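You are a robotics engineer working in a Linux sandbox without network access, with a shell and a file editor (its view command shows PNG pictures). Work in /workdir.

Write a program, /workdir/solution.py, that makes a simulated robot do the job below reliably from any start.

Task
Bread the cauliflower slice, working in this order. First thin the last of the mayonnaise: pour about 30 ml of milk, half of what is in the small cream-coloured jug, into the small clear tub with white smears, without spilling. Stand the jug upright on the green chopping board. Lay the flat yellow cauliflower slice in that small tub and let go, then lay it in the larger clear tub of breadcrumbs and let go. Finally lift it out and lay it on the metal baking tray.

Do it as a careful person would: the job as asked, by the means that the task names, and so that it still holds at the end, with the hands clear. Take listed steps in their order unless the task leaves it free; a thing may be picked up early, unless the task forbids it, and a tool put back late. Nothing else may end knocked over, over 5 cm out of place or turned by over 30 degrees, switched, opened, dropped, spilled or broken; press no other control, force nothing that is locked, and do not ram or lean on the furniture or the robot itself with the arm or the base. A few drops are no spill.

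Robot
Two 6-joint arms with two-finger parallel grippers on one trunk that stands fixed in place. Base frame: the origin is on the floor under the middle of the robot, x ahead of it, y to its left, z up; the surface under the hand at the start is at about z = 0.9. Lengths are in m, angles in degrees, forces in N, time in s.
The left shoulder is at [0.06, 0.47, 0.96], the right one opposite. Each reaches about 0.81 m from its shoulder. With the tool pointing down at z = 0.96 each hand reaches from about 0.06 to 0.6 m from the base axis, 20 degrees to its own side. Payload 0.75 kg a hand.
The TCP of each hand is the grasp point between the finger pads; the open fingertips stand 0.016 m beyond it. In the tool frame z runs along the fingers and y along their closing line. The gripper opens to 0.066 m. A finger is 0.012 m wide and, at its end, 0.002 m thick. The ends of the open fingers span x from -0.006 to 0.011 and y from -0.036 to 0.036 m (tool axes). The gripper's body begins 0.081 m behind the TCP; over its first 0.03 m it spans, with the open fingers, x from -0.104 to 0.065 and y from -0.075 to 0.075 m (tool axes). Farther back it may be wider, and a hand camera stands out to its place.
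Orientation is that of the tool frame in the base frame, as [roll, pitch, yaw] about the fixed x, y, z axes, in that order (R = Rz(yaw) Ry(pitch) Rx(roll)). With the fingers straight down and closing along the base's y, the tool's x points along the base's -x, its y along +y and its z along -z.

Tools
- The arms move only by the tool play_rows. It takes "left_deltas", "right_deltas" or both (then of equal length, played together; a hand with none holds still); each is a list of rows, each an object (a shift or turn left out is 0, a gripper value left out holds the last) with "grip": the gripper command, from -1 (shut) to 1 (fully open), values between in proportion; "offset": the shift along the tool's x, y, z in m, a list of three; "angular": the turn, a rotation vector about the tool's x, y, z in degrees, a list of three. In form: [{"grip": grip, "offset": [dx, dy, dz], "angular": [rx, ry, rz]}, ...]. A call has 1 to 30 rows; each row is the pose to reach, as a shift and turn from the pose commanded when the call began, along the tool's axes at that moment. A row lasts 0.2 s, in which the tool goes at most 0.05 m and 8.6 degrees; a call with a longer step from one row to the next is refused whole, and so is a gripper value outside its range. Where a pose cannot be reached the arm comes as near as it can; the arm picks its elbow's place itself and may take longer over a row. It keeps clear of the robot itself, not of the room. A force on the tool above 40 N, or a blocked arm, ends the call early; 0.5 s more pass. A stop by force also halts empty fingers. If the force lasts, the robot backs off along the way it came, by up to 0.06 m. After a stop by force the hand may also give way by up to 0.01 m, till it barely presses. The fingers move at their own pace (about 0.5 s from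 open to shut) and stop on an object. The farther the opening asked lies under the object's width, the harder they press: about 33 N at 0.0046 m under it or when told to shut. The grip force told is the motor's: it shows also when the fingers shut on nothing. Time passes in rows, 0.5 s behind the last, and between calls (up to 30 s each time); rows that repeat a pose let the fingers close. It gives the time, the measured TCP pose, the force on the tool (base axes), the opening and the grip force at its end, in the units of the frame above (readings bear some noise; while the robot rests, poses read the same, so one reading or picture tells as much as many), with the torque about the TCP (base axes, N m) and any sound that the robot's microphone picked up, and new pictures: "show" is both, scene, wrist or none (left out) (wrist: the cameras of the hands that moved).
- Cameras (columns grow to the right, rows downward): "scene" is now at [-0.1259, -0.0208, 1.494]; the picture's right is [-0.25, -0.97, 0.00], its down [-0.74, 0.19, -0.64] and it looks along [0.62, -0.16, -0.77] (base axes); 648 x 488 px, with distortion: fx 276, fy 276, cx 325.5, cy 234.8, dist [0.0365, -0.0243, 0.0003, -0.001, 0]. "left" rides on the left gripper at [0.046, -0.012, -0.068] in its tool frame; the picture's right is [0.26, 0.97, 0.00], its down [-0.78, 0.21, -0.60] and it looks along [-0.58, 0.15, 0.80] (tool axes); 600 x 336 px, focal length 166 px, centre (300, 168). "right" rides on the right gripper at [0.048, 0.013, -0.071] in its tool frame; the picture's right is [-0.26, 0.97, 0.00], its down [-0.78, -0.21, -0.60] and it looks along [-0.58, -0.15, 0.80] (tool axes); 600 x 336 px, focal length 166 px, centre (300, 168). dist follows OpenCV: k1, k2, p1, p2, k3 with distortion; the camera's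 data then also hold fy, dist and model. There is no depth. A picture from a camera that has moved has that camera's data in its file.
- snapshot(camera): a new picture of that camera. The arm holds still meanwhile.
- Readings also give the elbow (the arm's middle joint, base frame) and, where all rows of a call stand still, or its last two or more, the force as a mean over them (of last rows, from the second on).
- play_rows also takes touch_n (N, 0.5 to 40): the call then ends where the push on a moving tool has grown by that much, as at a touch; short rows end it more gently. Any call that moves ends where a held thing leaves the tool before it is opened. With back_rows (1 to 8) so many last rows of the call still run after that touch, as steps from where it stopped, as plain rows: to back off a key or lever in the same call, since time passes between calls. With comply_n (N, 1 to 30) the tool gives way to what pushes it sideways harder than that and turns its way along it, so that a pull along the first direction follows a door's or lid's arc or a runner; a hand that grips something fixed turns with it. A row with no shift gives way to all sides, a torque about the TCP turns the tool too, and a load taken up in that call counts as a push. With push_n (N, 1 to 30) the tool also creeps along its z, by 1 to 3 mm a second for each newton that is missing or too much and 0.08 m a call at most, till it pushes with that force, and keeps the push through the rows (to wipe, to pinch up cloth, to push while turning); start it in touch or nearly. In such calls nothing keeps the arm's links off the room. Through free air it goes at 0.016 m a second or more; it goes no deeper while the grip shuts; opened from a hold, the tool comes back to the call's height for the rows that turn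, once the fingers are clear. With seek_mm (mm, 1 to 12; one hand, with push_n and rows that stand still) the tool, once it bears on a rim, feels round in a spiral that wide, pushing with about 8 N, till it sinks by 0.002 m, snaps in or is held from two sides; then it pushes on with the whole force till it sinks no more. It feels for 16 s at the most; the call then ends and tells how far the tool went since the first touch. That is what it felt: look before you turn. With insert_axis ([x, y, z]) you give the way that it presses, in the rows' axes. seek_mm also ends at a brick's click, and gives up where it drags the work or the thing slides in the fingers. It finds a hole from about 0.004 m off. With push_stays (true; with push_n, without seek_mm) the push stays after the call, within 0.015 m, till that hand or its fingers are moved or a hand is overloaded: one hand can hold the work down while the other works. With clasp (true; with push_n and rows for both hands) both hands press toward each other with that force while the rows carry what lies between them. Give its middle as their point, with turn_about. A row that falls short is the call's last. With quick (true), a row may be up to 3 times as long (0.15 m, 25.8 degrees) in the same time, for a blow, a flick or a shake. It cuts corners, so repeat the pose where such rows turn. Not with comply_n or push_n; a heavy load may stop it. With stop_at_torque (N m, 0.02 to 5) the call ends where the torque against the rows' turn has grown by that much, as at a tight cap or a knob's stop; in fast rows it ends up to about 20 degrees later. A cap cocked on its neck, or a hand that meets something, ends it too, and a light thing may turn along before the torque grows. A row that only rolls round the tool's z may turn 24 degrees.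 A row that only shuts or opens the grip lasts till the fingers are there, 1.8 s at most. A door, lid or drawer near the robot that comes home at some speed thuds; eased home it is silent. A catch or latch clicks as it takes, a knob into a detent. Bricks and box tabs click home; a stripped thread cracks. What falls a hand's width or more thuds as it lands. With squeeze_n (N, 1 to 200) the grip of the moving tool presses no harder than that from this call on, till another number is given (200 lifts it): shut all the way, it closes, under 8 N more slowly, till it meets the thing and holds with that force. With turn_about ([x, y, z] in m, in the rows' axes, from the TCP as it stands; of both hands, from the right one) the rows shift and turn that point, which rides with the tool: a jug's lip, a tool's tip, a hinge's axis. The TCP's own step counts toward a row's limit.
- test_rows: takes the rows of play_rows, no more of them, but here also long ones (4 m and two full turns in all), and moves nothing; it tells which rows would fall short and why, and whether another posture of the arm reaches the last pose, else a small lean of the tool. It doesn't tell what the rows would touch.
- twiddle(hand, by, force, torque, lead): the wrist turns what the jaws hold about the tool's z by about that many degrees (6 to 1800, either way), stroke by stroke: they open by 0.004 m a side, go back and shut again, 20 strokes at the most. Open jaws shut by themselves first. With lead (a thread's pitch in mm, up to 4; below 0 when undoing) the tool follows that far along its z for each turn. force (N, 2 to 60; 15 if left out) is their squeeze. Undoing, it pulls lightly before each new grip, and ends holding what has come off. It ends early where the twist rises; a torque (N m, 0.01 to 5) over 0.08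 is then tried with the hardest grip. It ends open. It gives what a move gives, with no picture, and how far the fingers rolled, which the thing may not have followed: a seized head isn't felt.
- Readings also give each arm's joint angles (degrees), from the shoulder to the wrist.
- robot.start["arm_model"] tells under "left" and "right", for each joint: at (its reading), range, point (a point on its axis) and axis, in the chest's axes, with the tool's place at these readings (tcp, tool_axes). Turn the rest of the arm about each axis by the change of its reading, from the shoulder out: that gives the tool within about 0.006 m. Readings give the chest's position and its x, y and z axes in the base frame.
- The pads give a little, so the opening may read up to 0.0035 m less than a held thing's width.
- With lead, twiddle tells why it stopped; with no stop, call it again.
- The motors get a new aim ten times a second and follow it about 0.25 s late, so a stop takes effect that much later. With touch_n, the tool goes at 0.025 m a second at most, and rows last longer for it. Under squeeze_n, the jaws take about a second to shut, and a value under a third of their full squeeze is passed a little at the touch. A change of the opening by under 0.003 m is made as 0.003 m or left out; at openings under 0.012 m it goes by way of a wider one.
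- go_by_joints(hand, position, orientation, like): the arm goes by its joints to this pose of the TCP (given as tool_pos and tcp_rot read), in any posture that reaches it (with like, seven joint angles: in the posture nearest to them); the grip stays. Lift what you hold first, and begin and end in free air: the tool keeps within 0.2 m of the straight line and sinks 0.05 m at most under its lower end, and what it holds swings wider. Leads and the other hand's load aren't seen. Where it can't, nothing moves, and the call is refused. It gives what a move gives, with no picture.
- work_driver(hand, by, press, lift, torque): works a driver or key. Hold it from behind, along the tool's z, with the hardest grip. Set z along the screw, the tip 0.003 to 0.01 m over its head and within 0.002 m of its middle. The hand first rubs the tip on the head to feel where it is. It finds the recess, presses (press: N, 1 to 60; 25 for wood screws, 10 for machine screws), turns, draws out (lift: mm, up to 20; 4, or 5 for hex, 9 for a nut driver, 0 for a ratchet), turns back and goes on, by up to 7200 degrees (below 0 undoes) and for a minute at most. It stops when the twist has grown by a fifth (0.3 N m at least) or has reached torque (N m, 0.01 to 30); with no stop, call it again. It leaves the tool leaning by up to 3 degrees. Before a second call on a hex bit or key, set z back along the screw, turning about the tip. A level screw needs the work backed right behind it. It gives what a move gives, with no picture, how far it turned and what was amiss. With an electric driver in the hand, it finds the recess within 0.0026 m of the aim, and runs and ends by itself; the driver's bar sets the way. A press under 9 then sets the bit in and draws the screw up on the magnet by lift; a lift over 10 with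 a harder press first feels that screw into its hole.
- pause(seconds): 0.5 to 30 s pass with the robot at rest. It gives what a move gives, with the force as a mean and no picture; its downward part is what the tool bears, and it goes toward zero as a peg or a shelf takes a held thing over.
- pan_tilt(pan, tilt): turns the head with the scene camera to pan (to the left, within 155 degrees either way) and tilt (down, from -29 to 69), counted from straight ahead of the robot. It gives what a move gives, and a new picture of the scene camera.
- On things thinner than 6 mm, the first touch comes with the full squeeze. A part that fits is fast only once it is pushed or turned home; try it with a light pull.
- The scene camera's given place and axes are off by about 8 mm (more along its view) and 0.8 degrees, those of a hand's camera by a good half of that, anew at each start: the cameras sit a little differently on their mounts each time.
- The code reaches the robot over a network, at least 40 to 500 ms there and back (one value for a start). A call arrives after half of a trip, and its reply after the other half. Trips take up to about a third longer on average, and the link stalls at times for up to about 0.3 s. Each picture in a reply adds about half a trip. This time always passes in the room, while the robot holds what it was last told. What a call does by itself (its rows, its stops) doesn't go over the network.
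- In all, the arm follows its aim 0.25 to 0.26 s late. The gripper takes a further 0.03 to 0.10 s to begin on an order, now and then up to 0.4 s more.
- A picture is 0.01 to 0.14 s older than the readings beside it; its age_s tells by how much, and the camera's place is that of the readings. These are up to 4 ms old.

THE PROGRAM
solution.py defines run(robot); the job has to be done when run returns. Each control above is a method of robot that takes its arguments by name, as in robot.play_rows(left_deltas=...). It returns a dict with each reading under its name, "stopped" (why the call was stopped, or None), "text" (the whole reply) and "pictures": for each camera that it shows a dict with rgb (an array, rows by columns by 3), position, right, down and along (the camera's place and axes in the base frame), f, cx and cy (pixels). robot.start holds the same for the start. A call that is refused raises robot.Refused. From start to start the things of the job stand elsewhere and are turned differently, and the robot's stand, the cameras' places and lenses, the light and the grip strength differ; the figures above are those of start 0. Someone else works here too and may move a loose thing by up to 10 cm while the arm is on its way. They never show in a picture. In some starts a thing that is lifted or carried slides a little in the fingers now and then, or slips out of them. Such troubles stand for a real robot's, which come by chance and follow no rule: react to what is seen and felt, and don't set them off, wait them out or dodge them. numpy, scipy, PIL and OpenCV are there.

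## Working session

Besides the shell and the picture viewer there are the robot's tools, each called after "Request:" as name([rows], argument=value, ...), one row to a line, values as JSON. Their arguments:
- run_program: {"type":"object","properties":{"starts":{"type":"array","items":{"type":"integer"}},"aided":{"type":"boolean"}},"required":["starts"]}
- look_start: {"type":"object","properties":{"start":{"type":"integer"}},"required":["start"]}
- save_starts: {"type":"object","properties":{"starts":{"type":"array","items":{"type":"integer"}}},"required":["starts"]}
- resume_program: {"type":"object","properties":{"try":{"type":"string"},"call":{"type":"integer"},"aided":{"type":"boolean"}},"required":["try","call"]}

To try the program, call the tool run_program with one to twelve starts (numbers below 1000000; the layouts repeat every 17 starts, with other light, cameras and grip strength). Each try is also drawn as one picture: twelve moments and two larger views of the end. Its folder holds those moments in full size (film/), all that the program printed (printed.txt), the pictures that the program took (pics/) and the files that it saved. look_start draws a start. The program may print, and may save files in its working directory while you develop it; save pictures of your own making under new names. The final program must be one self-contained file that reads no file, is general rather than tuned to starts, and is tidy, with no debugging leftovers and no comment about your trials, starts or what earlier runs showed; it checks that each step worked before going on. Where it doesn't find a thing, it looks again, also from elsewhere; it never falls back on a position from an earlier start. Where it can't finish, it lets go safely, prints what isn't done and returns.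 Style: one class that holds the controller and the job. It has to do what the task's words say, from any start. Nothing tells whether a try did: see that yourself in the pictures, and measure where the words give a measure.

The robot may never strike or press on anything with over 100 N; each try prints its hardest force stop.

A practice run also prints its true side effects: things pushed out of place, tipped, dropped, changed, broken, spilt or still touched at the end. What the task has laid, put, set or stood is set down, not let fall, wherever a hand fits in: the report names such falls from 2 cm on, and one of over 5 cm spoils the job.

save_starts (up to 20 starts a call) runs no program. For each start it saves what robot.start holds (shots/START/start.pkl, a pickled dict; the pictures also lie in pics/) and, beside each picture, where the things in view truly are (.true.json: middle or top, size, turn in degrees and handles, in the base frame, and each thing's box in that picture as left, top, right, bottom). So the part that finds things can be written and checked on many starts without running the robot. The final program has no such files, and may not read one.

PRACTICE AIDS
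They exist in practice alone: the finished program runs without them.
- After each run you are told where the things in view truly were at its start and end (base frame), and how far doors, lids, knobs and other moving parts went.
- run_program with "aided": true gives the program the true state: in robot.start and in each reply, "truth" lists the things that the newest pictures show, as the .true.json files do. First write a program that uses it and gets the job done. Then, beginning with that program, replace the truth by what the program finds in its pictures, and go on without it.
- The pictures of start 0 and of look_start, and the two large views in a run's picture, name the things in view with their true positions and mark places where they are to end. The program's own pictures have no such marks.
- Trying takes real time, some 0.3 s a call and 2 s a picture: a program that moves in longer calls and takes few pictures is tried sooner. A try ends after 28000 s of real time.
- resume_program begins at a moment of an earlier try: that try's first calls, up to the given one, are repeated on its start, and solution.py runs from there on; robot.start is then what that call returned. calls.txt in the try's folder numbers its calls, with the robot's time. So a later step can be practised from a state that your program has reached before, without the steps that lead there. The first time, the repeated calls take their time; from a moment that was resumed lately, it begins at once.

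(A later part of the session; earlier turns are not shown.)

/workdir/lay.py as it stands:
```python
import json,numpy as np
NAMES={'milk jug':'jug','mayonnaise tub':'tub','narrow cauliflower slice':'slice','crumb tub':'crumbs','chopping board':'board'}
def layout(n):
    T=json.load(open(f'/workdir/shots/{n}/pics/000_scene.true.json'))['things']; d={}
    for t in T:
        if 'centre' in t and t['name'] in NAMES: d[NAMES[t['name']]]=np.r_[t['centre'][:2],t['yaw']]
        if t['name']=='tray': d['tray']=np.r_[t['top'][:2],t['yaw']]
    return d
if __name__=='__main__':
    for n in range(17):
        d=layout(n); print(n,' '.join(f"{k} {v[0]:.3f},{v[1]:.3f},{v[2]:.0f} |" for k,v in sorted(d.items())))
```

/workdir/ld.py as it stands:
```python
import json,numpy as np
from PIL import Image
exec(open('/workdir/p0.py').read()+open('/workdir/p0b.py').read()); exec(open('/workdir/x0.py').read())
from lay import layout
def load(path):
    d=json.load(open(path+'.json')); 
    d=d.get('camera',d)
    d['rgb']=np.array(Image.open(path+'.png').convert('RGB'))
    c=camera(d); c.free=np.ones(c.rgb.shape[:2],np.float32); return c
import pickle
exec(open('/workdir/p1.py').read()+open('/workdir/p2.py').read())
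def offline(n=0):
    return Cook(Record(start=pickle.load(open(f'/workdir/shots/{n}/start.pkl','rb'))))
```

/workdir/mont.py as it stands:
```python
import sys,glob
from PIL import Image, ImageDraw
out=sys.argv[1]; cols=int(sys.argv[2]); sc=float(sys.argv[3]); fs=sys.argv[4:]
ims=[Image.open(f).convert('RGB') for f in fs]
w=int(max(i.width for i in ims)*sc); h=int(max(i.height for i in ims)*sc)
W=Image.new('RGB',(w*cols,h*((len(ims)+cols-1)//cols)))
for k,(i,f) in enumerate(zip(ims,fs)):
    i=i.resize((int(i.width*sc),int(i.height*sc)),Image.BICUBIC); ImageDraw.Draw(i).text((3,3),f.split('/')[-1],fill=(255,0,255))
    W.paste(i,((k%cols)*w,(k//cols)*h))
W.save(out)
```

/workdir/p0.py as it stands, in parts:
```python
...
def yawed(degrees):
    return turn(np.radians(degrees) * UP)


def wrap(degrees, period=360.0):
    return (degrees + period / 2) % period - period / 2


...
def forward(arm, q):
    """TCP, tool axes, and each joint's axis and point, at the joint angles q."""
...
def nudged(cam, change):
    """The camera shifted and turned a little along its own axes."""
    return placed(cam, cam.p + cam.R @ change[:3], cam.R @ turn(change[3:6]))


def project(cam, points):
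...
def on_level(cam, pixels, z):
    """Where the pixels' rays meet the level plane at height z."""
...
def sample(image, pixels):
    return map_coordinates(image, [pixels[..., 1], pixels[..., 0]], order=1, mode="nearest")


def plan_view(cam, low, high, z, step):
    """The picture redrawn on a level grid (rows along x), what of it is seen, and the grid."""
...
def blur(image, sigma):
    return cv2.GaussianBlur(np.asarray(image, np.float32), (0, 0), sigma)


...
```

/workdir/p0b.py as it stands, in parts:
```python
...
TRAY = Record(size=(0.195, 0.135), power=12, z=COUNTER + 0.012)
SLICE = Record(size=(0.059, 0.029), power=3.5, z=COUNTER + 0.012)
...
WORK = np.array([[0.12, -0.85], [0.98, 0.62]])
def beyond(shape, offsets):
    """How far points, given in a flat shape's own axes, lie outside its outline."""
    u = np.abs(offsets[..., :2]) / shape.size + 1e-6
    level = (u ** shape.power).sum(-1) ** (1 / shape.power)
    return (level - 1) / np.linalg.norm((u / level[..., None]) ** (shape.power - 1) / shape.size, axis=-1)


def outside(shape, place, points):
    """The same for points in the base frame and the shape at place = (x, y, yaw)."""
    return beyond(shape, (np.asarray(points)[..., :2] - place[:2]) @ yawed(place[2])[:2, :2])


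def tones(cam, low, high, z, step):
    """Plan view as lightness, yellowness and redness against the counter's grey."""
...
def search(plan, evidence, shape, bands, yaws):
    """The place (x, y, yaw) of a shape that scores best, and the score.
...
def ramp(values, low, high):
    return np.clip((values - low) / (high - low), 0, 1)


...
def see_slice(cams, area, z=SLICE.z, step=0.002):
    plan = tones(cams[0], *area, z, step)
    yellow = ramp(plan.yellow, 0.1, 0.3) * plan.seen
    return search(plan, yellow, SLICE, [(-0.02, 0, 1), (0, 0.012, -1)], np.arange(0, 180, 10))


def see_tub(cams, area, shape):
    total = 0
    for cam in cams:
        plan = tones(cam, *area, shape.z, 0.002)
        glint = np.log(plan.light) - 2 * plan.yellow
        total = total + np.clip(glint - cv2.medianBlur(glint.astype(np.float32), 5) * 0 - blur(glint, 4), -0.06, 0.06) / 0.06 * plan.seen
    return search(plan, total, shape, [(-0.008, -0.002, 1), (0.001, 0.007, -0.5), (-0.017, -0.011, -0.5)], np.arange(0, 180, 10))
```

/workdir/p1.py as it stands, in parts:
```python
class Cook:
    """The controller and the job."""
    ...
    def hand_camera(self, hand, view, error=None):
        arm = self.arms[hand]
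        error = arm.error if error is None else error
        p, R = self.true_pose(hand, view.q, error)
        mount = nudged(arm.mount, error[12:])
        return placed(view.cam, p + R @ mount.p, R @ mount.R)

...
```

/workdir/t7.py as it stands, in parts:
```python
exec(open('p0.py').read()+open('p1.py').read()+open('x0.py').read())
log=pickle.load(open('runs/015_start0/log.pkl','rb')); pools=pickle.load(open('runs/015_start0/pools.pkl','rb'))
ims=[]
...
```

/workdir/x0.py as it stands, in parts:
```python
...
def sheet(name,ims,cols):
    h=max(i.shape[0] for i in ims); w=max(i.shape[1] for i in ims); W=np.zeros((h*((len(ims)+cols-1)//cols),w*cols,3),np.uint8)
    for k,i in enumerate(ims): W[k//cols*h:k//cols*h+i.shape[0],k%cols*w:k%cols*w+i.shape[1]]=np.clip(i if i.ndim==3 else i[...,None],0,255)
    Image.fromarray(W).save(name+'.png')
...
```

View /workdir/v/m.png

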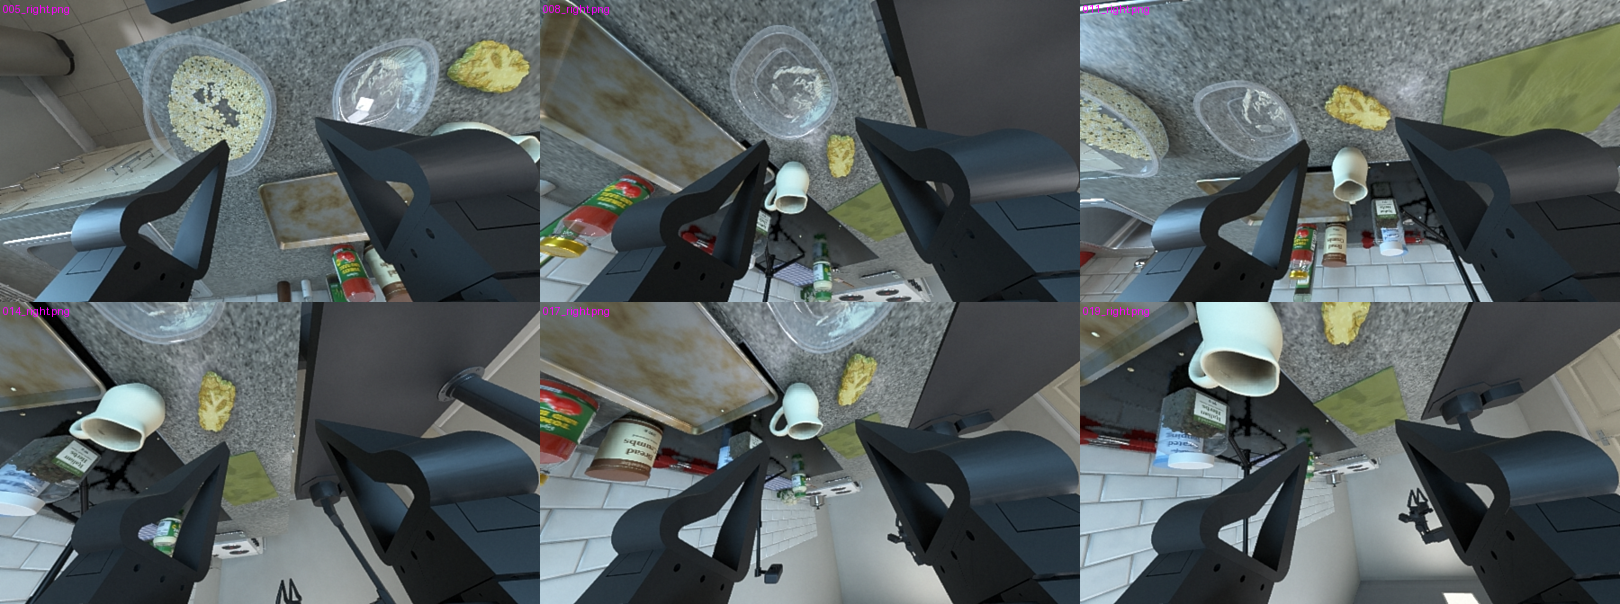

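```bash
cd /workdir && cat > t14.py <<'E'
from ld import *
D=pickle.load(open('cal5.pkl','rb'))
def grav(arm,q):
    tcp,R,ax,pts=forward(arm,q)
    M=[(0.5,(pts[1]+pts[2])/2,2),(0.6,(pts[2]+pts[4])/2,3),(0.4,pts[4],4),(0.9,tcp-0.11*R[:,2]+0.01*R[:,0],6)]
    t=np.zeros(6)
    for m,p,n in M:
        for j in range(min(n,6)): t[j]+=ax[j]@np.cross(p-pts[j],[0,0,-9.81*m])
    return t
def fit(s,extra,show=True):
    st,views=D[s]; c=Cook.__new__(Cook); vars(c).update(st); h='right'; arm=c.arms[h]
    G=[grav(arm,v.q) for v in views]
    sp=np.r_[[2.5]*6,.003,.003,.002,[.002]*3,[.004]*3,[.008]*3,[.008]*3,[.014]*3, [1e-7]*2 if 'f' not in extra else [.02]*2, [1e-7]*6 if 'g' not in extra else [1e-7,.3,.3,1,1,1e-7],[1e-7]*6 if 'b' not in extra else [1e-7,1e-7,1e-7,.7,.7,.7],[1e-7]*2 if 'k' not in extra else [.02]*2]
    def parts(x):
        scene=nudged(c.map,x[18:24]); scene.f=scene.f*(1+x[24]); scene.dist=scene.dist+[x[38],0,0,0,0]; mount=nudged(arm.mount,x[12:18]); mount.f=mount.f*(1+x[25]); mount.dist=mount.dist+[x[39],0,0,0,0]; P=[]
        for v,g in zip(views,G):
            e=x[:18].copy(); e[:6]+=x[26:32]*g+x[32:38]*np.tanh(g/0.05)
            cam=c.hand_camera(h,v,e); cam.f=mount.f; cam.dist=mount.dist
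            P.append((on_level(cam,v.pairs[0],.9)-on_level(scene,v.pairs[1],.9))[:,:2].ravel()/.0015)
        for points,edges,across in arm.fingers: P.append(((project(mount,points)-edges)*across).sum(1)/.6)
        return P
    r=least_squares(lambda x:np.concatenate([x/sp]+parts(x)),np.r_[arm.error,c.scene_error,np.zeros(16)],x_scale=sp,loss='soft_l1',max_nfev=30)
    x=r.x; P=parts(x)
    print(s,extra.ljust(4),'cost %.0f'%r.cost,[round(float(np.sqrt((p**2).mean())*1.5),2) for p in P[:6]],'fing %.2f'%np.sqrt((np.concatenate(P[6:])**2).mean()),x[:6].round(1),(x[6:15]*1000).round(1),(x[18:21]*1000).round(0),x[24:26].round(3) if 'f' in extra else '',x[27:31].round(2) if 'g' in extra else '',x[35:38].round(2) if 'b' in extra else '',x[38:].round(3) if 'k' in extra else '')
if __name__=='__main__':
  for s in D:
    for e in ('','f','g','b','k','fgbk'): fit(s,e)
E
python t14.py
```

```text
33      cost 61 [0.45, 0.43, 0.4, 0.35, 0.45, 0.29] fing 0.78 [ 0.1 -0.4  0.8 -2.7 -0.7 -1.7] [ 0.2  0.6  0.2  0.7 -0.4  0.   4.2 -0.5 -5.9] [ 5. -1. -2.]    
33 f    cost 61 [0.46, 0.43, 0.4, 0.35, 0.45, 0.29] fing 0.78 [ 0.1 -0.4  0.8 -2.7 -0.7 -1.7] [ 0.2  0.6  0.2  0.5 -0.4  0.2  4.2 -0.5 -5.8] [ 5. -1. -2.] [-0.    -0.001]   
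33 g    cost 59 [0.42, 0.41, 0.4, 0.33, 0.44, 0.26] fing 0.78 [ 0.3 -1.   1.  -2.8 -0.7 -1.4] [ 0.3  0.5 -0.9  0.3 -0.4 -0.9  4.1 -0.5 -5.9] [ 4.  0. -2.]  [ 0.06 -0.    0.13 -0.87]  
33 b    cost 59 [0.43, 0.37, 0.41, 0.29, 0.45, 0.36] fing 0.78 [ 0.2 -0.5  0.9 -2.7 -0.7 -1.6] [ 0.2  0.6 -0.1  0.7 -0.4  0.1  4.2 -0.5 -5.9] [ 5. -1. -2.]   [ 0.04 -0.04 -0.04] 
33 k    cost 60 [0.45, 0.42, 0.39, 0.34, 0.44, 0.29] fing 0.78 [ 0.1 -0.4  0.9 -2.7 -0.7 -1.7] [ 0.2  0.5  0.2  0.6 -0.3  0.   4.2 -0.5 -5.9] [ 4. -1. -3.]    [0.006 0.   ]
33 fgbk cost 57 [0.4, 0.37, 0.38, 0.29, 0.43, 0.32] fing 0.78 [ 0.3 -0.7  0.4 -2.7 -0.7 -1.5] [ 0.2  0.4 -0.8  0.2 -0.4 -0.4  4.2 -0.4 -5.8] [ 4. -0. -2.] [ 0.    -0.001] [ 0.03  0.12 -0.22 -0.54] [ 0.07 -0.03 -0.13] [ 0.003 -0.   ]
34      cost 54 [0.62, 0.52, 0.49, 0.4, 0.5, 0.32] fing 0.43 [ 1.4  1.  -0.9 -3.  -0.8  0.2] [-0.1  0.2  0.7  1.  -0.1 -2.1  1.3  2.5 -1.4] [ 1. -6. -4.]    
34 f    cost 52 [0.59, 0.51, 0.48, 0.39, 0.49, 0.32] fing 0.42 [ 1.4  1.  -0.8 -2.9 -0.8  0.2] [ 0.1 -0.1  1.1  0.5 -0.1 -1.6  1.3  2.6 -1.1] [ -0.  -5. -10.] [ 0.009 -0.004]   
34 g    cost 52 [0.6, 0.55, 0.44, 0.4, 0.5, 0.29] fing 0.42 [ 1.4  0.5 -0.6 -3.  -0.8  0.2] [-0.2  0.2 -0.1  0.6 -0.1 -2.3  1.3  2.6 -1.5] [ 1. -5. -3.]  [ 0.06 -0.03 -0.03  0.18]  
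34 b    cost 51 [0.57, 0.41, 0.47, 0.42, 0.5, 0.31] fing 0.43 [ 1.4  1.  -0.8 -2.9 -0.8  0.2] [-0.1  0.1  1.3  1.2  0.2 -1.5  1.4  2.5 -1.4] [ 1. -6. -5.]   [0.01 0.01 1.43] 
34 k    cost 54 [0.62, 0.52, 0.49, 0.4, 0.49, 0.33] fing 0.43 [ 1.4  1.  -0.9 -3.  -0.8  0.2] [-0.1  0.2  0.7  1.  -0.  -2.1  1.3  2.6 -1.4] [ 1. -6. -4.]    [0.002 0.   ]
34 fgbk cost 47 [0.54, 0.41, 0.38, 0.43, 0.5, 0.29] fing 0.42 [ 1.4  0.4 -0.4 -3.  -0.7  0.3] [-0.   0.2 -0.1  0.3  0.1 -2.   1.3  2.6 -1.1] [ 1. -4. -4.] [ 0.002 -0.004] [ 0.07 -0.07 -0.19  0.13] [0.02 0.   1.62] [-0.007 -0.   ]
35      cost 166 [0.65, 1.42, 0.7, 0.87, 1.26, 0.48] fing 0.86 [-0.4 -0.8  0.8  1.1 -1.8 -2.7] [  1.   -0.9  -7.   -0.9  -1.9  -4.7  -1.5  -1.6 -12.1] [ -7.   3. -19.]    
35 f    cost 159 [0.69, 1.45, 0.62, 0.82, 1.17, 0.44] fing 0.86 [-0.5 -1.   0.8  1.  -1.7 -2.6] [  0.6  -0.6  -8.5  -1.4  -2.2  -4.7  -1.5  -1.5 -11.7] [-4.  2. -6.] [-0.019 -0.003]   
35 g    cost 160 [0.64, 1.46, 0.89, 0.86, 0.94, 0.44] fing 0.85 [-0.5  0.2  1.   1.2 -1.8 -2.8] [  0.8  -0.9  -3.    0.2  -1.7  -2.2  -1.3  -1.8 -12. ] [ -7.   2. -21.]  [-0.11 -0.09  0.45  0.44]  
35 b    cost 115 [0.64, 0.79, 0.65, 0.68, 0.93, 0.44] fing 0.87 [-0.9 -1.   0.9  1.4 -1.7 -3.3] [  1.   -0.8  -4.2  -0.8  -1.6  -1.1  -0.6  -1.5 -12. ] [ -5.   3. -17.]   [0.06 0.41 1.45] 
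35 k    cost 165 [0.63, 1.43, 0.7, 0.86, 1.26, 0.49] fing 0.86 [-0.4 -0.9  0.8  1.1 -1.8 -2.7] [  0.9  -0.9  -7.2  -1.   -1.9  -4.6  -1.4  -1.6 -12. ] [ -7.   3. -19.]    [ 0.002 -0.001]
35 fgbk cost 94 [0.52, 0.77, 0.67, 0.49, 0.64, 0.45] fing 0.86 [-1.   0.5  0.5  1.5 -1.7 -3.4] [  0.5  -0.5  -0.8   0.6  -1.5  -0.1  -0.7  -1.7 -12. ] [ -3.  -1. -11.] [-0.016  0.   ] [-0.15 -0.03  0.27 -0.13] [0.03 0.46 1.13] [ 0.001 -0.   ]
36      cost 105 [0.91, 0.81, 0.51, 0.71, 0.72, 0.97] fing 0.60 [-1.1  0.7 -0.   1.4  0.1 -1.2] [ 0.3 -0.4  1.5  1.6 -0.4 -4.1  1.3  2.5 -1.9] [ -2.  -3. -12.]    
36 f    cost 90 [0.74, 0.72, 0.57, 0.59, 0.58, 0.68] fing 0.60 [-1.   1.  -0.1  1.5  0.1 -1.2] [ 0.6 -0.9  3.3  1.8 -0.2 -4.2  1.3  2.5 -2.1] [ -7.  -0. -38.] [0.035 0.002]   
36 g    cost 70 [0.55, 0.59, 0.61, 0.38, 0.44, 0.66] fing 0.60 [-1.8  0.8 -3.6  1.4  0.3 -1.9] [ 0.1 -0.2  0.5  0.8 -0.5 -4.   1.5  2.8 -1.9] [-1. -4. -7.]  [ 0.01  0.68 -1.3   1.88]  
36 b    cost 81 [0.75, 0.54, 0.4, 0.57, 0.63, 0.86] fing 0.61 [-1.3  1.1 -0.5  1.3  0.2 -1.3] [ 0.3 -0.4  1.   1.8 -0.4 -6.   1.2  2.4 -1.9] [ -3.  -3. -13.]   [-0.16  0.05  0.05] 
36 k    cost 92 [0.78, 0.71, 0.5, 0.66, 0.67, 0.85] fing 0.62 [-1.2  0.8 -0.1  1.4  0.1 -1.2] [ 0.3 -0.3  1.8  1.6 -0.6 -3.2  1.2  2.3 -1.9] [ -2.  -3. -12.]    [-0.009 -0.005]
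36 fgbk cost 55 [0.5, 0.44, 0.47, 0.33, 0.42, 0.42] fing 0.61 [-1.3  0.1 -2.   1.2  0.2 -1.2] [ 0.7 -0.8  0.2  0.5 -0.6 -5.3  1.1  2.6 -1.7] [ -5.   1. -24.] [ 0.022 -0.002] [ 0.1   0.39 -0.28 -0.15] [-0.1   0.02  0.18] [-0.011 -0.001]
37      cost 75 [0.62, 0.51, 0.38, 0.38, 0.68, 0.42] fing 0.72 [-0.1 -0.6  0.6  0.9 -0.1 -3.4] [-0.3  0.  -4.4 -0.6 -0.1 -2.3 -1.2  3.3  3.4] [-0.  1.  5.]    
37 f    cost 72 [0.62, 0.5, 0.34, 0.37, 0.61, 0.4] fing 0.72 [-0.1 -0.8  0.7  0.9 -0.1 -3.3] [-0.6  0.3 -5.7 -0.9 -0.3 -2.1 -1.2  3.3  3.5] [ 2.  0. 13.] [-0.011 -0.002]   
37 g    cost 64 [0.58, 0.46, 0.4, 0.35, 0.54, 0.34] fing 0.72 [-0.1  0.   0.9  1.  -0.2 -3.3] [-0.2 -0.1 -0.9  0.   0.   0.2 -1.1  3.2  3.4] [-1. -0.  2.]  [-0.07 -0.08  0.67 -0.22]  
37 b    cost 72 [0.58, 0.49, 0.4, 0.4, 0.66, 0.35] fing 0.72 [-0.1 -0.7  0.7  0.9 -0.1 -3.3] [-0.3 -0.  -4.1 -0.7 -0.  -1.6 -1.1  3.3  3.4] [-1.  1.  5.]   [ 0.05 -0.02  0.  ] 
37 k    cost 73 [0.62, 0.49, 0.37, 0.39, 0.65, 0.4] fing 0.72 [-0.2 -0.6  0.5  0.9 -0.1 -3.4] [-0.3  0.1 -4.1 -0.5 -0.  -2.2 -1.2  3.3  3.3] [0. 1. 5.]    [-0.007  0.001]
37 fgbk cost 62 [0.56, 0.44, 0.37, 0.36, 0.53, 0.32] fing 0.72 [-0.   0.1  0.3  1.  -0.2 -3.4] [-0.6  0.1 -1.4 -0.2 -0.   0.4 -1.   3.2  3.5] [ 0. -1.  7.] [-0.007 -0.002] [-0.08  0.04  0.22 -0.15] [0.04 0.01 0.27] [-0.003 -0.001]
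```

```bash
cd /workdir && cat > t15.py <<'E'
from ld import *
def grey(c):
    rgb,seen,g=plan_view(c,(0.22,-0.6),(0.52,0.5),0.9,0.003); c.grey=np.median(blur(rgb,2)[seen],0); c.free=np.ones(c.rgb.shape[:2],np.float32); return c
cams=[(s,grey(load(f'runs/016_start{s}/pics/003_scene'))) for s in range(20,32)]+[(s,grey(pickle.load(open(f'runs/017_start{s}/data.pkl','rb'))['scene'])) for s in range(33,38)]
if __name__=='__main__':
  ims=[]
  for s,c in cams:
    plan=tones(c,*WORK,TRAY.z,0.004)
    plain=((plan.light>0.55)&(plan.light<1.25)&plan.seen)
    plain=cv2.erode(plain.astype(np.uint8),np.ones((3,3),np.uint8)).astype(np.float32)
    rust=plan.yellow+plan.red
    mottle=np.abs(blur(rust*plain,1.5)/(blur(plain,1.5)+1e-3)-blur(rust*plain,5)/(blur(plain,5)+1e-3))*plain
    ev=ramp(mottle,0.004,0.016)
    p,sc=search(plan,ev,TRAY,[(-0.12,0,1),(0,0.03,-0.7)],np.arange(0,180,6))
    e=p-layout(s%17)['tray']; print(s,(e[:2]*1000).round(),round(wrap(e[2],180)),round(sc,2))
    ims.append(ev[::-1,::-1]*255)
  sheet('v/plan',ims,5)
E
python t15.py
```

```text
20 [-47. -27.] 2 0.67
21 [-45. -35.] 1 0.68
22 [-38. -24.] 3 0.69
23 [-50. -31.] 4 0.66
24 [-42. -51.] 0 0.66
25 [-17. -50.] -1 0.63
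26 [-26. -51.] 0 0.68
27 [ -8. -55.] -1 0.67
28 [-19. -53.] 2 0.62
29 [  5. -47.] -1 0.64
30 [-12. -59.] 0 0.65
31 [-13. -49.] -1 0.63
33 [-24. -48.] 1 0.69
34 [-19. -36.] 2 0.62
35 [-30. -48.] 1 0.7
36 [-31. -49.] 0 0.65
37 [-31. -30.] 1 0.64
```

View /workdir/v/plan.png

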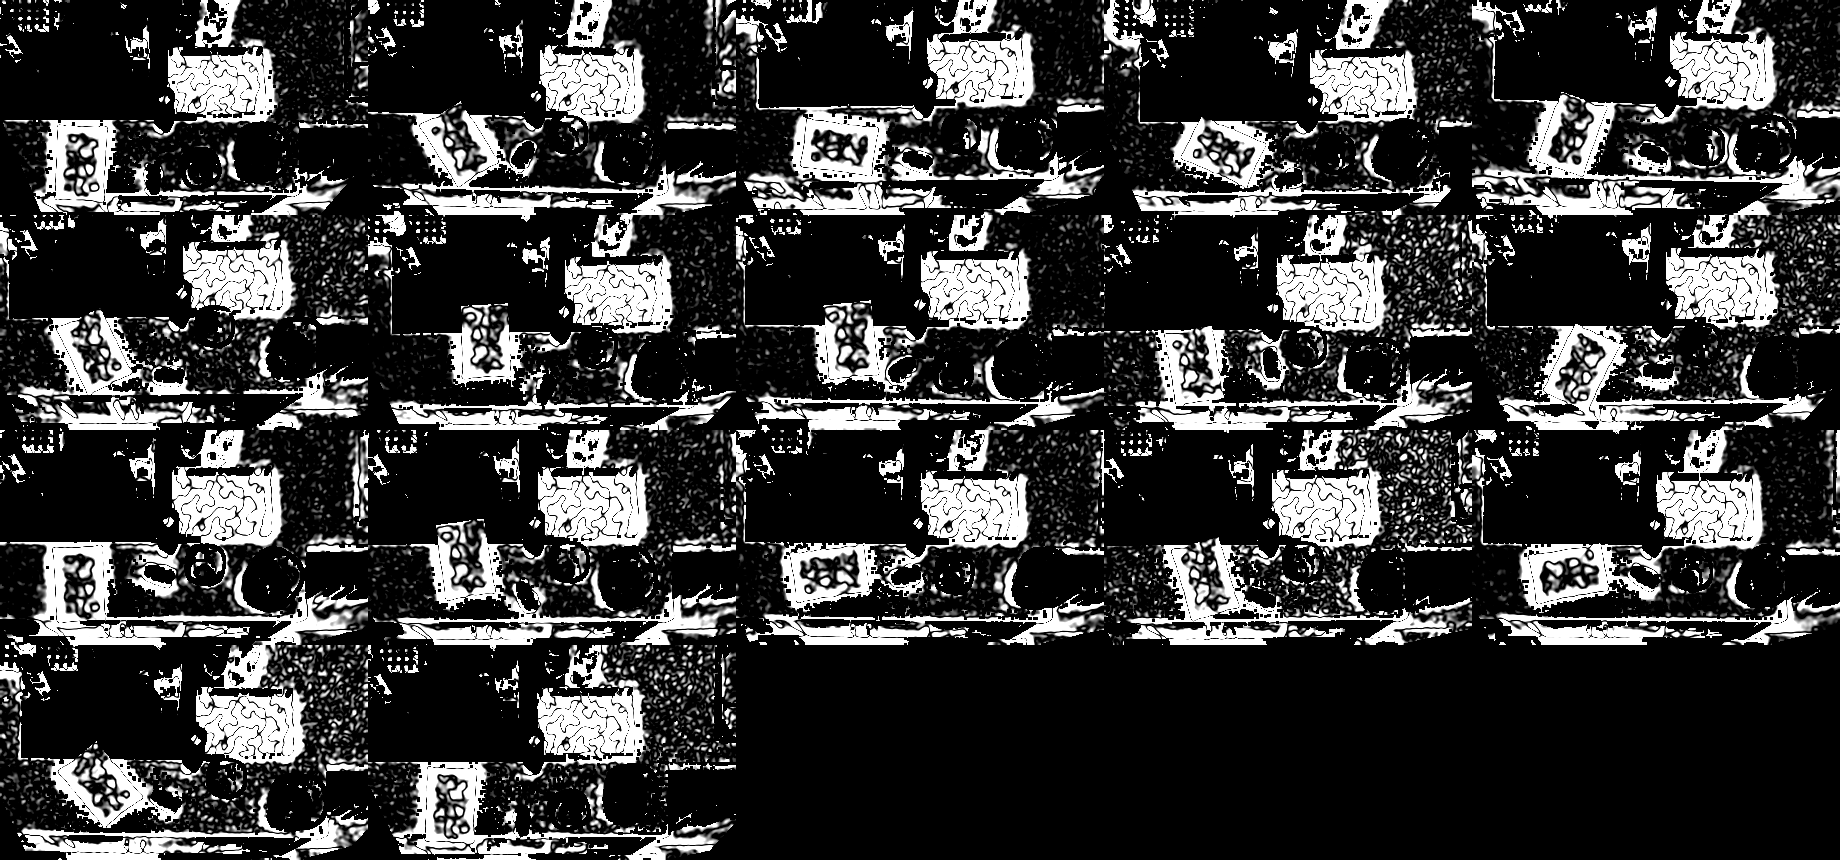

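```bash
cd /workdir && cat > t16.py <<'E'
from t15 import *
ims=[]
for s,c in cams:
    plan=tones(c,*WORK,TRAY.z,0.004)
    plain=(plan.light>0.5)&(plan.light<1.5)&plan.seen
    rust=np.where(plain,blur(plan.yellow+plan.red,0.8),1).astype(np.float32)
    floor=cv2.erode(blur(rust,1.2),np.ones((19,19),np.uint8))
    ev=ramp(rust-floor,0.04,0.08)*plain*(rust<0.45)
    ev=cv2.morphologyEx(ev.astype(np.float32),cv2.MORPH_CLOSE,np.ones((7,7),np.uint8))
    p,sc=search(plan,ev,TRAY,[(-0.12,0,1),(0,0.03,-0.7)],np.arange(0,180,6))
    L=layout(s%17); off=see_tub([c],[L['tub'][:2]-.13,L['tub'][:2]+.13],SMALL_TUB)[0]-L['tub']
    e=p-L['tray']; print(s,((e-off)[:2]*1000).round(),round(wrap(e[2],180)),round(sc,2))
    ims.append(ev[::-1,::-1]*255)
sheet('v/plan',ims[:10],5)
E
python t16.py
```

```text
20 [0. 0.] 0 0.78
21 [-5. -4.] -1 0.77
22 [ 0. -2.] 2 0.73
23 [-5.  0.] 0 0.78
24 [-2. -8.] -1 0.74
25 [  7. -10.] 1 0.7
26 [  6. -10.] 1 0.73
27 [  4. -13.] 1 0.76
28 [  5. -11.] 2 0.68
29 [  7. -11.] 1 0.69
30 [  8. -14.] 2 0.64
31 [ 9. -9.] 2 0.64
33 [  3. -10.] 0 0.74
34 [ 9. -5.] 1 0.66
35 [ 4. -6.] 0 0.69
36 [ 7. -8.] 1 0.67
37 [ 4. -3.] 1 0.77
```

View /workdir/v/plan.png

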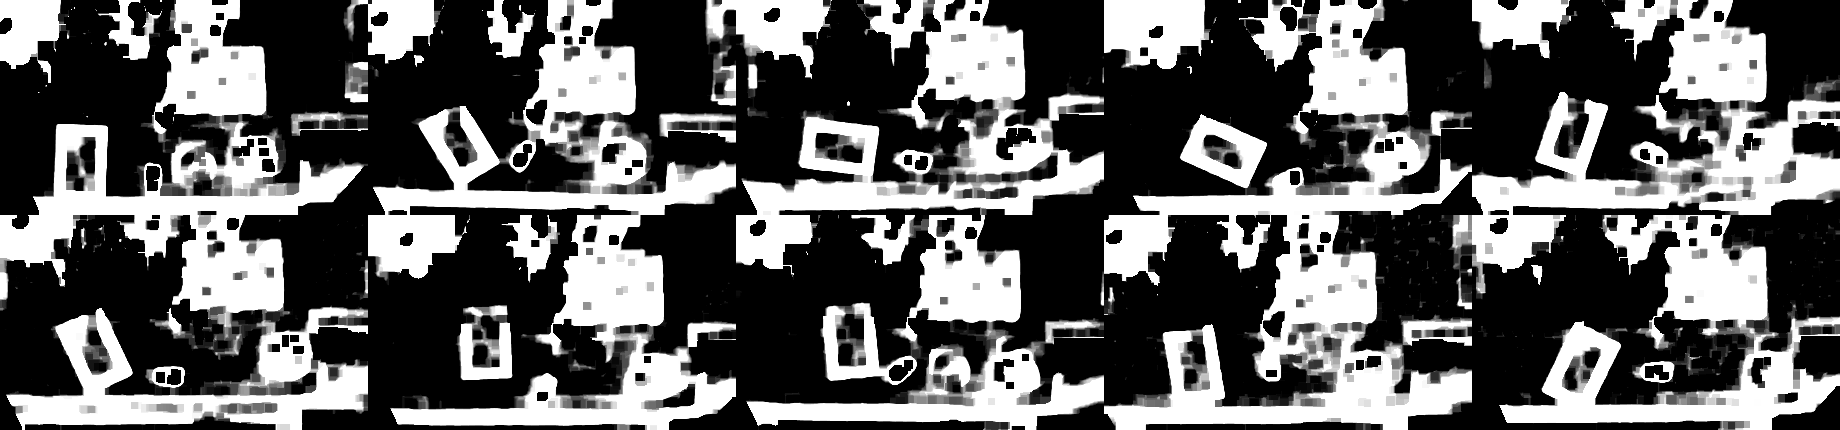

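```bash
cd /workdir && cat > t16.py <<'E'
from t15 import *
for lo,hi,hl,k in [(0.04,0.08,1.5,7),(0.07,0.11,1.2,9),(0.06,0.1,1.2,7),(0.08,0.12,1.15,11)]:
  R=[]
  for s,c in cams:
    plan=tones(c,*WORK,TRAY.z,0.004)
    plain=(plan.light>0.5)&(plan.light<hl)&plan.seen
    rust=np.where(plain,blur(plan.yellow+plan.red,0.8),1).astype(np.float32)
    floor=cv2.erode(blur(rust,1.2),np.ones((15,15),np.uint8))
    ev=ramp(rust-floor,lo,hi)*plain*(rust<0.45)
    ev=cv2.morphologyEx(ev.astype(np.float32),cv2.MORPH_CLOSE,np.ones((k,k),np.uint8))
    p,sc=search(plan,ev,TRAY,[(-0.12,0,1),(0,0.03,-0.5)],np.arange(0,180,12))
    p2,sc2=search(plan,ev*(outside(TRAY,p,plan.grid)>0.02),TRAY,[(-0.12,0,1),(0,0.03,-0.5)],np.arange(0,180,12))
    L=layout(s%17); off=see_tub([c],[L['tub'][:2]-.13,L['tub'][:2]+.13],SMALL_TUB)[0]-L['tub']
    e=p-L['tray']; R.append(np.r_[((e-off)[:2]*1000).round(),round(wrap(e[2],180)),round(sc,2),round(sc2,2)])
  print(lo,hi,hl,k,np.min(R,0),np.max(R,0))
E
python t16.py
```

```text
0.04 0.08 1.5 7 [ -5.         -14.          -2.           0.74000001   0.46000001] [ 9.         -0.          3.          0.81999999  0.74000001]
0.07 0.11 1.2 9 [-18.         -12.          -3.           0.69         0.30000001] [4.         0.         3.         0.77999997 0.51999998]
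0.06 0.1 1.2 7 [-13.         -12.          -2.           0.66000003   0.28999999] [4.         2.         3.         0.75999999 0.50999999]
0.08 0.12 1.15 11 [-18.         -11.          -2.           0.69         0.27000001] [5.         1.         1.         0.77999997 0.46000001]
```

```bash
cd /workdir && cat runs/008_start2/printed.txt | cut -c1-220 | head -20; python - <<'E'
from ld import *
d=pickle.load(open('runs/008_start2/log.pkl','rb'))
print(type(d), len(d), [type(x) for x in d[0]] if isinstance(d,list) else d.keys())
E
ls runs/008_start2/pics | grep png | tr '\n' ' '
```

```text
0.75 (-6, 6) ['clock: 101.5', 'right_tool_pos: [0.3961, 0.1923, 1.0669]', 'right_tcp_rot: [179.6, 65.3, -117.2]', 'right_ft_force: [-8.4, -18.2, -5.8]', 'right_torque: [-0.07, 0.02, 0.03]', 'right_opening: 0.066', 'right
q [63.05989586 48.24227848 35.08799892  0.33239062 31.4122508  -0.22509172] q0 [63.04740918 51.10010011 32.73582426 -0.06522958 31.20589203  0.02587789]
still [ 0.00913765 -0.07194814  0.0809274  -0.01499578 -0.10886056  0.01582203]
down [ 0.09168857 -0.71004067 -1.08833179  0.03244961  0.29844093 -0.00910031]
swing [ 63. -11. 104.  -0.  87.  -0.] [-0.4  -0.19  0.03  0.1   0.15 -0.01] [1.7 1.5 6.8] None
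(-6, 0) [ 63. -17. 104.  -0.  87.  -0.] [-0.1   1.51  0.2   0.09  0.09  0.09] [6.1 9.4 3.7] None
(-6, 6) [ 63. -17. 110.  -0.  87.  -0.] [ 0.13  1.26 -0.09 -0.09  0.02  0.23] [ 6.1 10.1  5. ] None
(0, 6) [ 63. -11. 110.  -0.  87.  -0.] [ 0.2  -0.17  0.06  0.01  0.01  0.09] [-1.1 -1.4  3. ] None
(0, 0) [ 63. -11. 104.  -0.  87.  -0.] [-0.03  0.18  0.57  0.1   0.15 -0.23] [-6.4 -9.5 -7.1] None
(-6, 6) [ 63. -17. 110.  -0.  87.  -0.] [-0.14  1.54 -0.16  0.09  0.12 -0.35] [ 6.3 11.4  5. ] None
(0, 0) [ 63. -11. 104.  -0.  87.  -0.] [-0.06 -0.23  1.1   0.1   0.13 -0.27] [ -6.3 -10.1  -5.8] None
swing [63. 17. 73. -0. 88. -0.] [ 0.1   0.07  0.88  0.1  -0.04 -0.1 ] [ -8.7 -16.1  -7.6] None
(-6, 0) [63. 11. 73. -0. 88. -0.] [-0.05  2.53  0.42  0.01  0.16 -0.15] [ 1.   1.4 -8. ] None
(-6, 6) [63. 11. 79. -0. 88. -0.] [-0.04  2.18  0.05 -0.    0.08 -0.24] [10.3 17.8  4.8] None
(0, 6) [63. 17. 79. -0. 88. -0.] [ 0.14  0.09  0.31  0.01 -0.1   0.04] [-2.5 -4.1  1.3] None
(0, 0) [63. 17. 73. -0. 88. -0.] [ 0.04  0.23  1.17  0.   -0.2  -0.06] [ -7.1 -14.5  -6.1] None
(-6, 6) [63. 11. 79. -0. 88. -0.] [-0.    2.41 -0.27  0.   -0.04 -0.1 ] [ 9.5 17.2  2.5] None
(0, 0) [63. 17. 73. -0. 88. -0.] [ 0.02  0.17  0.91  0.   -0.08 -0.08] [ -9.1 -16.2  -5.8] None
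swing [ 63.  38.  39.  -0. 101.  -0.] [ 0.07  0.36  0.74 -0.   -0.1   0.07] [-13.3 -26.4 -11.4] None
(-6, 0) [ 63.  32.  39.  -0. 101.  -0.] [-0.06  3.06  0.27  0.1   0.27  0.06] [ 0.8  0.6 -8.6] None
<class 'list'> 50 [<class 'str'>, <class 'numpy.ndarray'>, <class 'numpy.ndarray'>, <class 'numpy.ndarray'>, <class 'NoneType'>]
000_left.png 000_right.png 000_scene.png 
```

```bash
cd /workdir && python mont.py v/m.png 2 1.0 runs/008_start2/film/$(ls runs/008_start2/film | head -1) runs/008_start2/film/$(ls runs/008_start2/film | grep -v end | tail -1); ls runs/008_start2/film
```

```text
00_0s.png
01_14s.png
02_20s.png
03_34s.png
04_47s.png
05_54s.png
06_67s.png
07_74s.png
08_87s.png
09_100s.png
10_106s.png
11_116s.png
```

View /workdir/v/m.png

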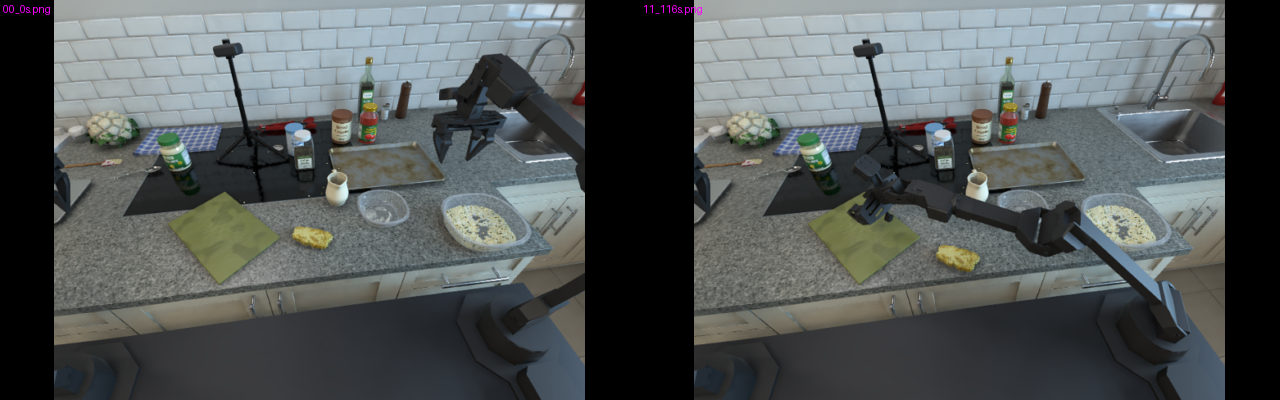

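```bash
cd /workdir && cat > t17.py <<'E'
from ld import *
log=pickle.load(open('runs/015_start0/log.pkl','rb'))
ims=[]
for e in log:
    stop,t,clock,tilt,tr,cam=e
    if stop>79: break
    u=project(cam,np.array([.43,-.173,.93])).astype(int)
    im=cv2.resize(cam.rgb[u[1]-50:u[1]+30,u[0]-40:u[0]+40],None,fx=2.6,fy=2.6,interpolation=cv2.INTER_CUBIC)
    cv2.putText(im,f'{stop} {tilt:.1f} {tr[0][2]} {clock:.0f}s',(2,12),0,0.45,(255,255,0))
    ims.append(im)
sheet('v/m',ims,9); print(len(ims))
E
python t17.py
```

```text
30
```

View /workdir/v/m.png

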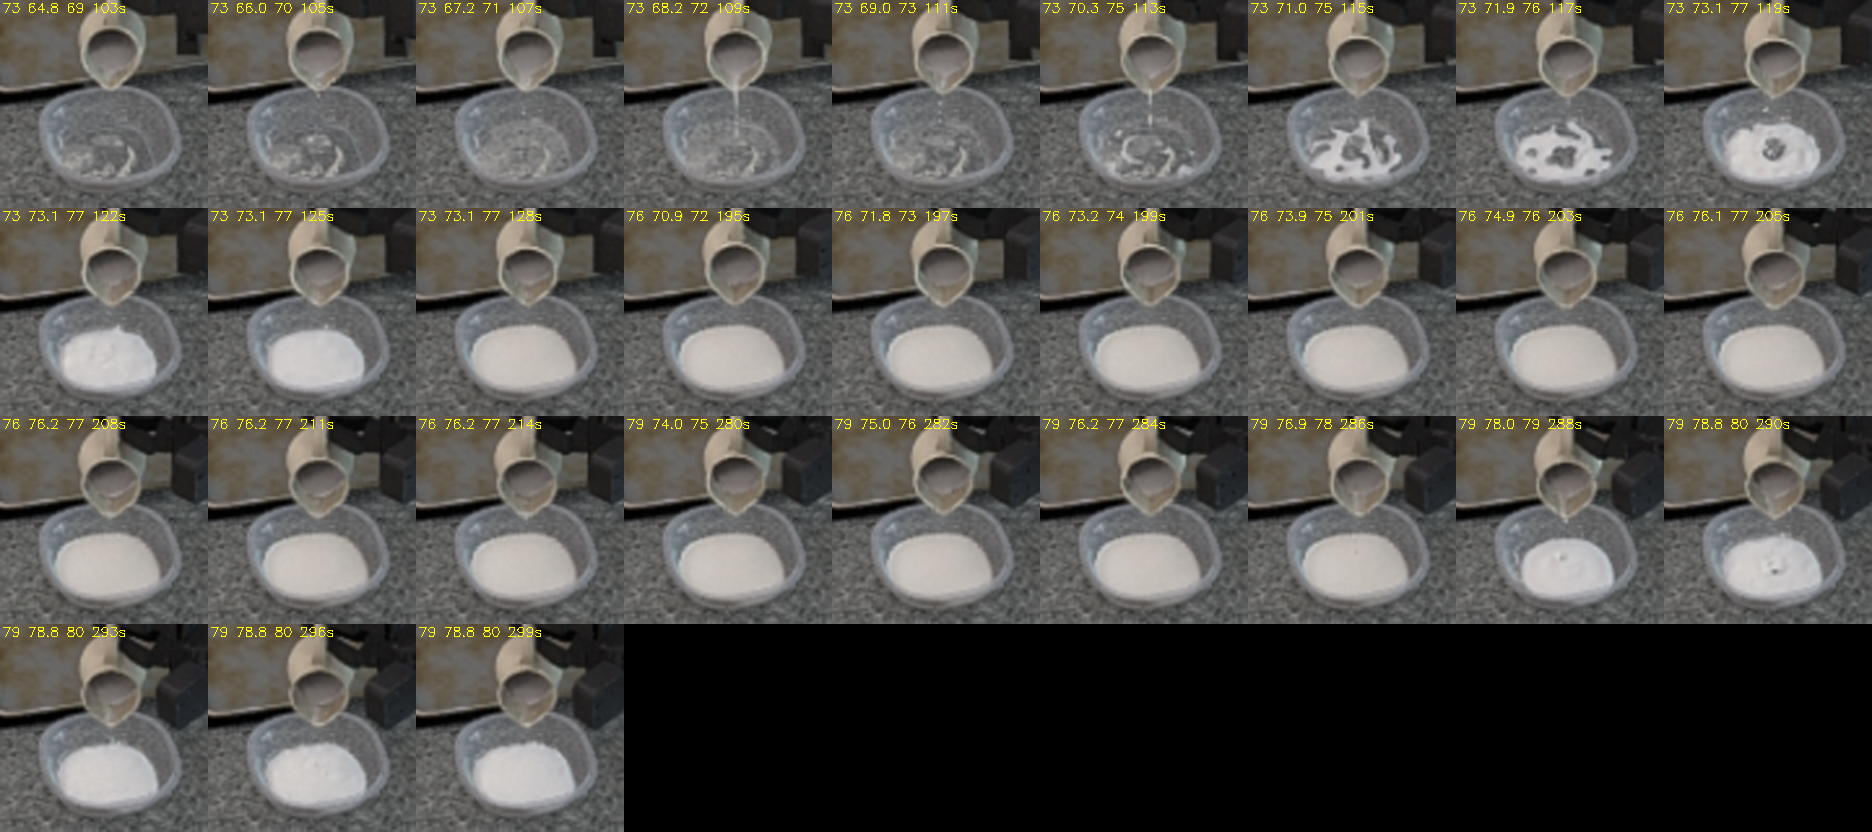

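```bash
cd /workdir && cat > t18.py <<'E'
from ld import *
ims=[]
for s in range(33,38):
    d=pickle.load(open(f'runs/017_start{s}/data.pkl','rb')); L=layout(s%17)
    gs=[np.median(sample(blur(v.rgb[...,k],2),w.pairs[0]),0) for v,w in zip(d['views'],d['state']['arms']['right'].views) for k in range(3)]
    gs=np.reshape(gs,(-1,3)); print(s,gs.round().tolist())
    v=d['views'][2]; v.grey=np.median(gs,0)
    p,sc=see_slice([v],[L['slice'][:2]-.1,L['slice'][:2]+.1],0.914,0.001); print(p-L['slice'],sc)
    u,w=np.meshgrid(np.arange(-.08,.08,.0005),np.arange(-.05,.05,.0005)); yaw=p[2] if abs(wrap(p[2]-L['slice'][2]))<90 else p[2]+180
    P=np.stack([u,w,0*u],-1)@yawed(yaw).T+[p[0],p[1],.914]; px=project(v,P).astype(np.float32); im=cv2.remap(v.rgb,px[...,0],px[...,1],cv2.INTER_CUBIC)
    n=im/v.grey; m=n.mean(2)+.1
    im[np.abs(beyond(SLICE,np.stack([u,w],-1)))<.0003]=(255,0,0)
    ims+=[im,128+200*((n[...,0]+n[...,1])/2-n[...,2])/m,128+600*(n[...,0]-n[...,1])/m,100*m]
sheet('v/m',ims,4)
E
python t18.py
```

```text
33 [[111.0, 121.0, 129.0], [127.0, 134.0, 135.0], [123.0, 130.0, 134.0], [145.0, 150.0, 150.0], [133.0, 136.0, 135.0], [138.0, 142.0, 142.0]]
[  0.0063725   -0.00686451 182.83360314] 0.7835704
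34 [[104.0, 118.0, 122.0], [125.0, 133.0, 134.0], [114.0, 124.0, 126.0], [114.0, 123.0, 124.0]]
[0.00316579 0.00279631 2.68889133] 0.8768579
35 [[97.0, 107.0, 111.0], [101.0, 109.0, 110.0], [108.0, 120.0, 121.0], [113.0, 120.0, 121.0]]
[  0.00202954  -0.00634306 180.0087558 ] 0.84365606
36 [[110.0, 121.0, 125.0], [113.0, 122.0, 123.0], [125.0, 136.0, 139.0], [131.0, 141.0, 143.0]]
[  0.00125234  -0.00593166 180.91613722] 0.78038275
37 [[117.0, 132.0, 135.0], [122.0, 131.0, 132.0], [129.0, 139.0, 140.0], [136.0, 145.0, 147.0]]
[ 0.02863991  0.02092762 82.9355152 ] 0.47175816
```

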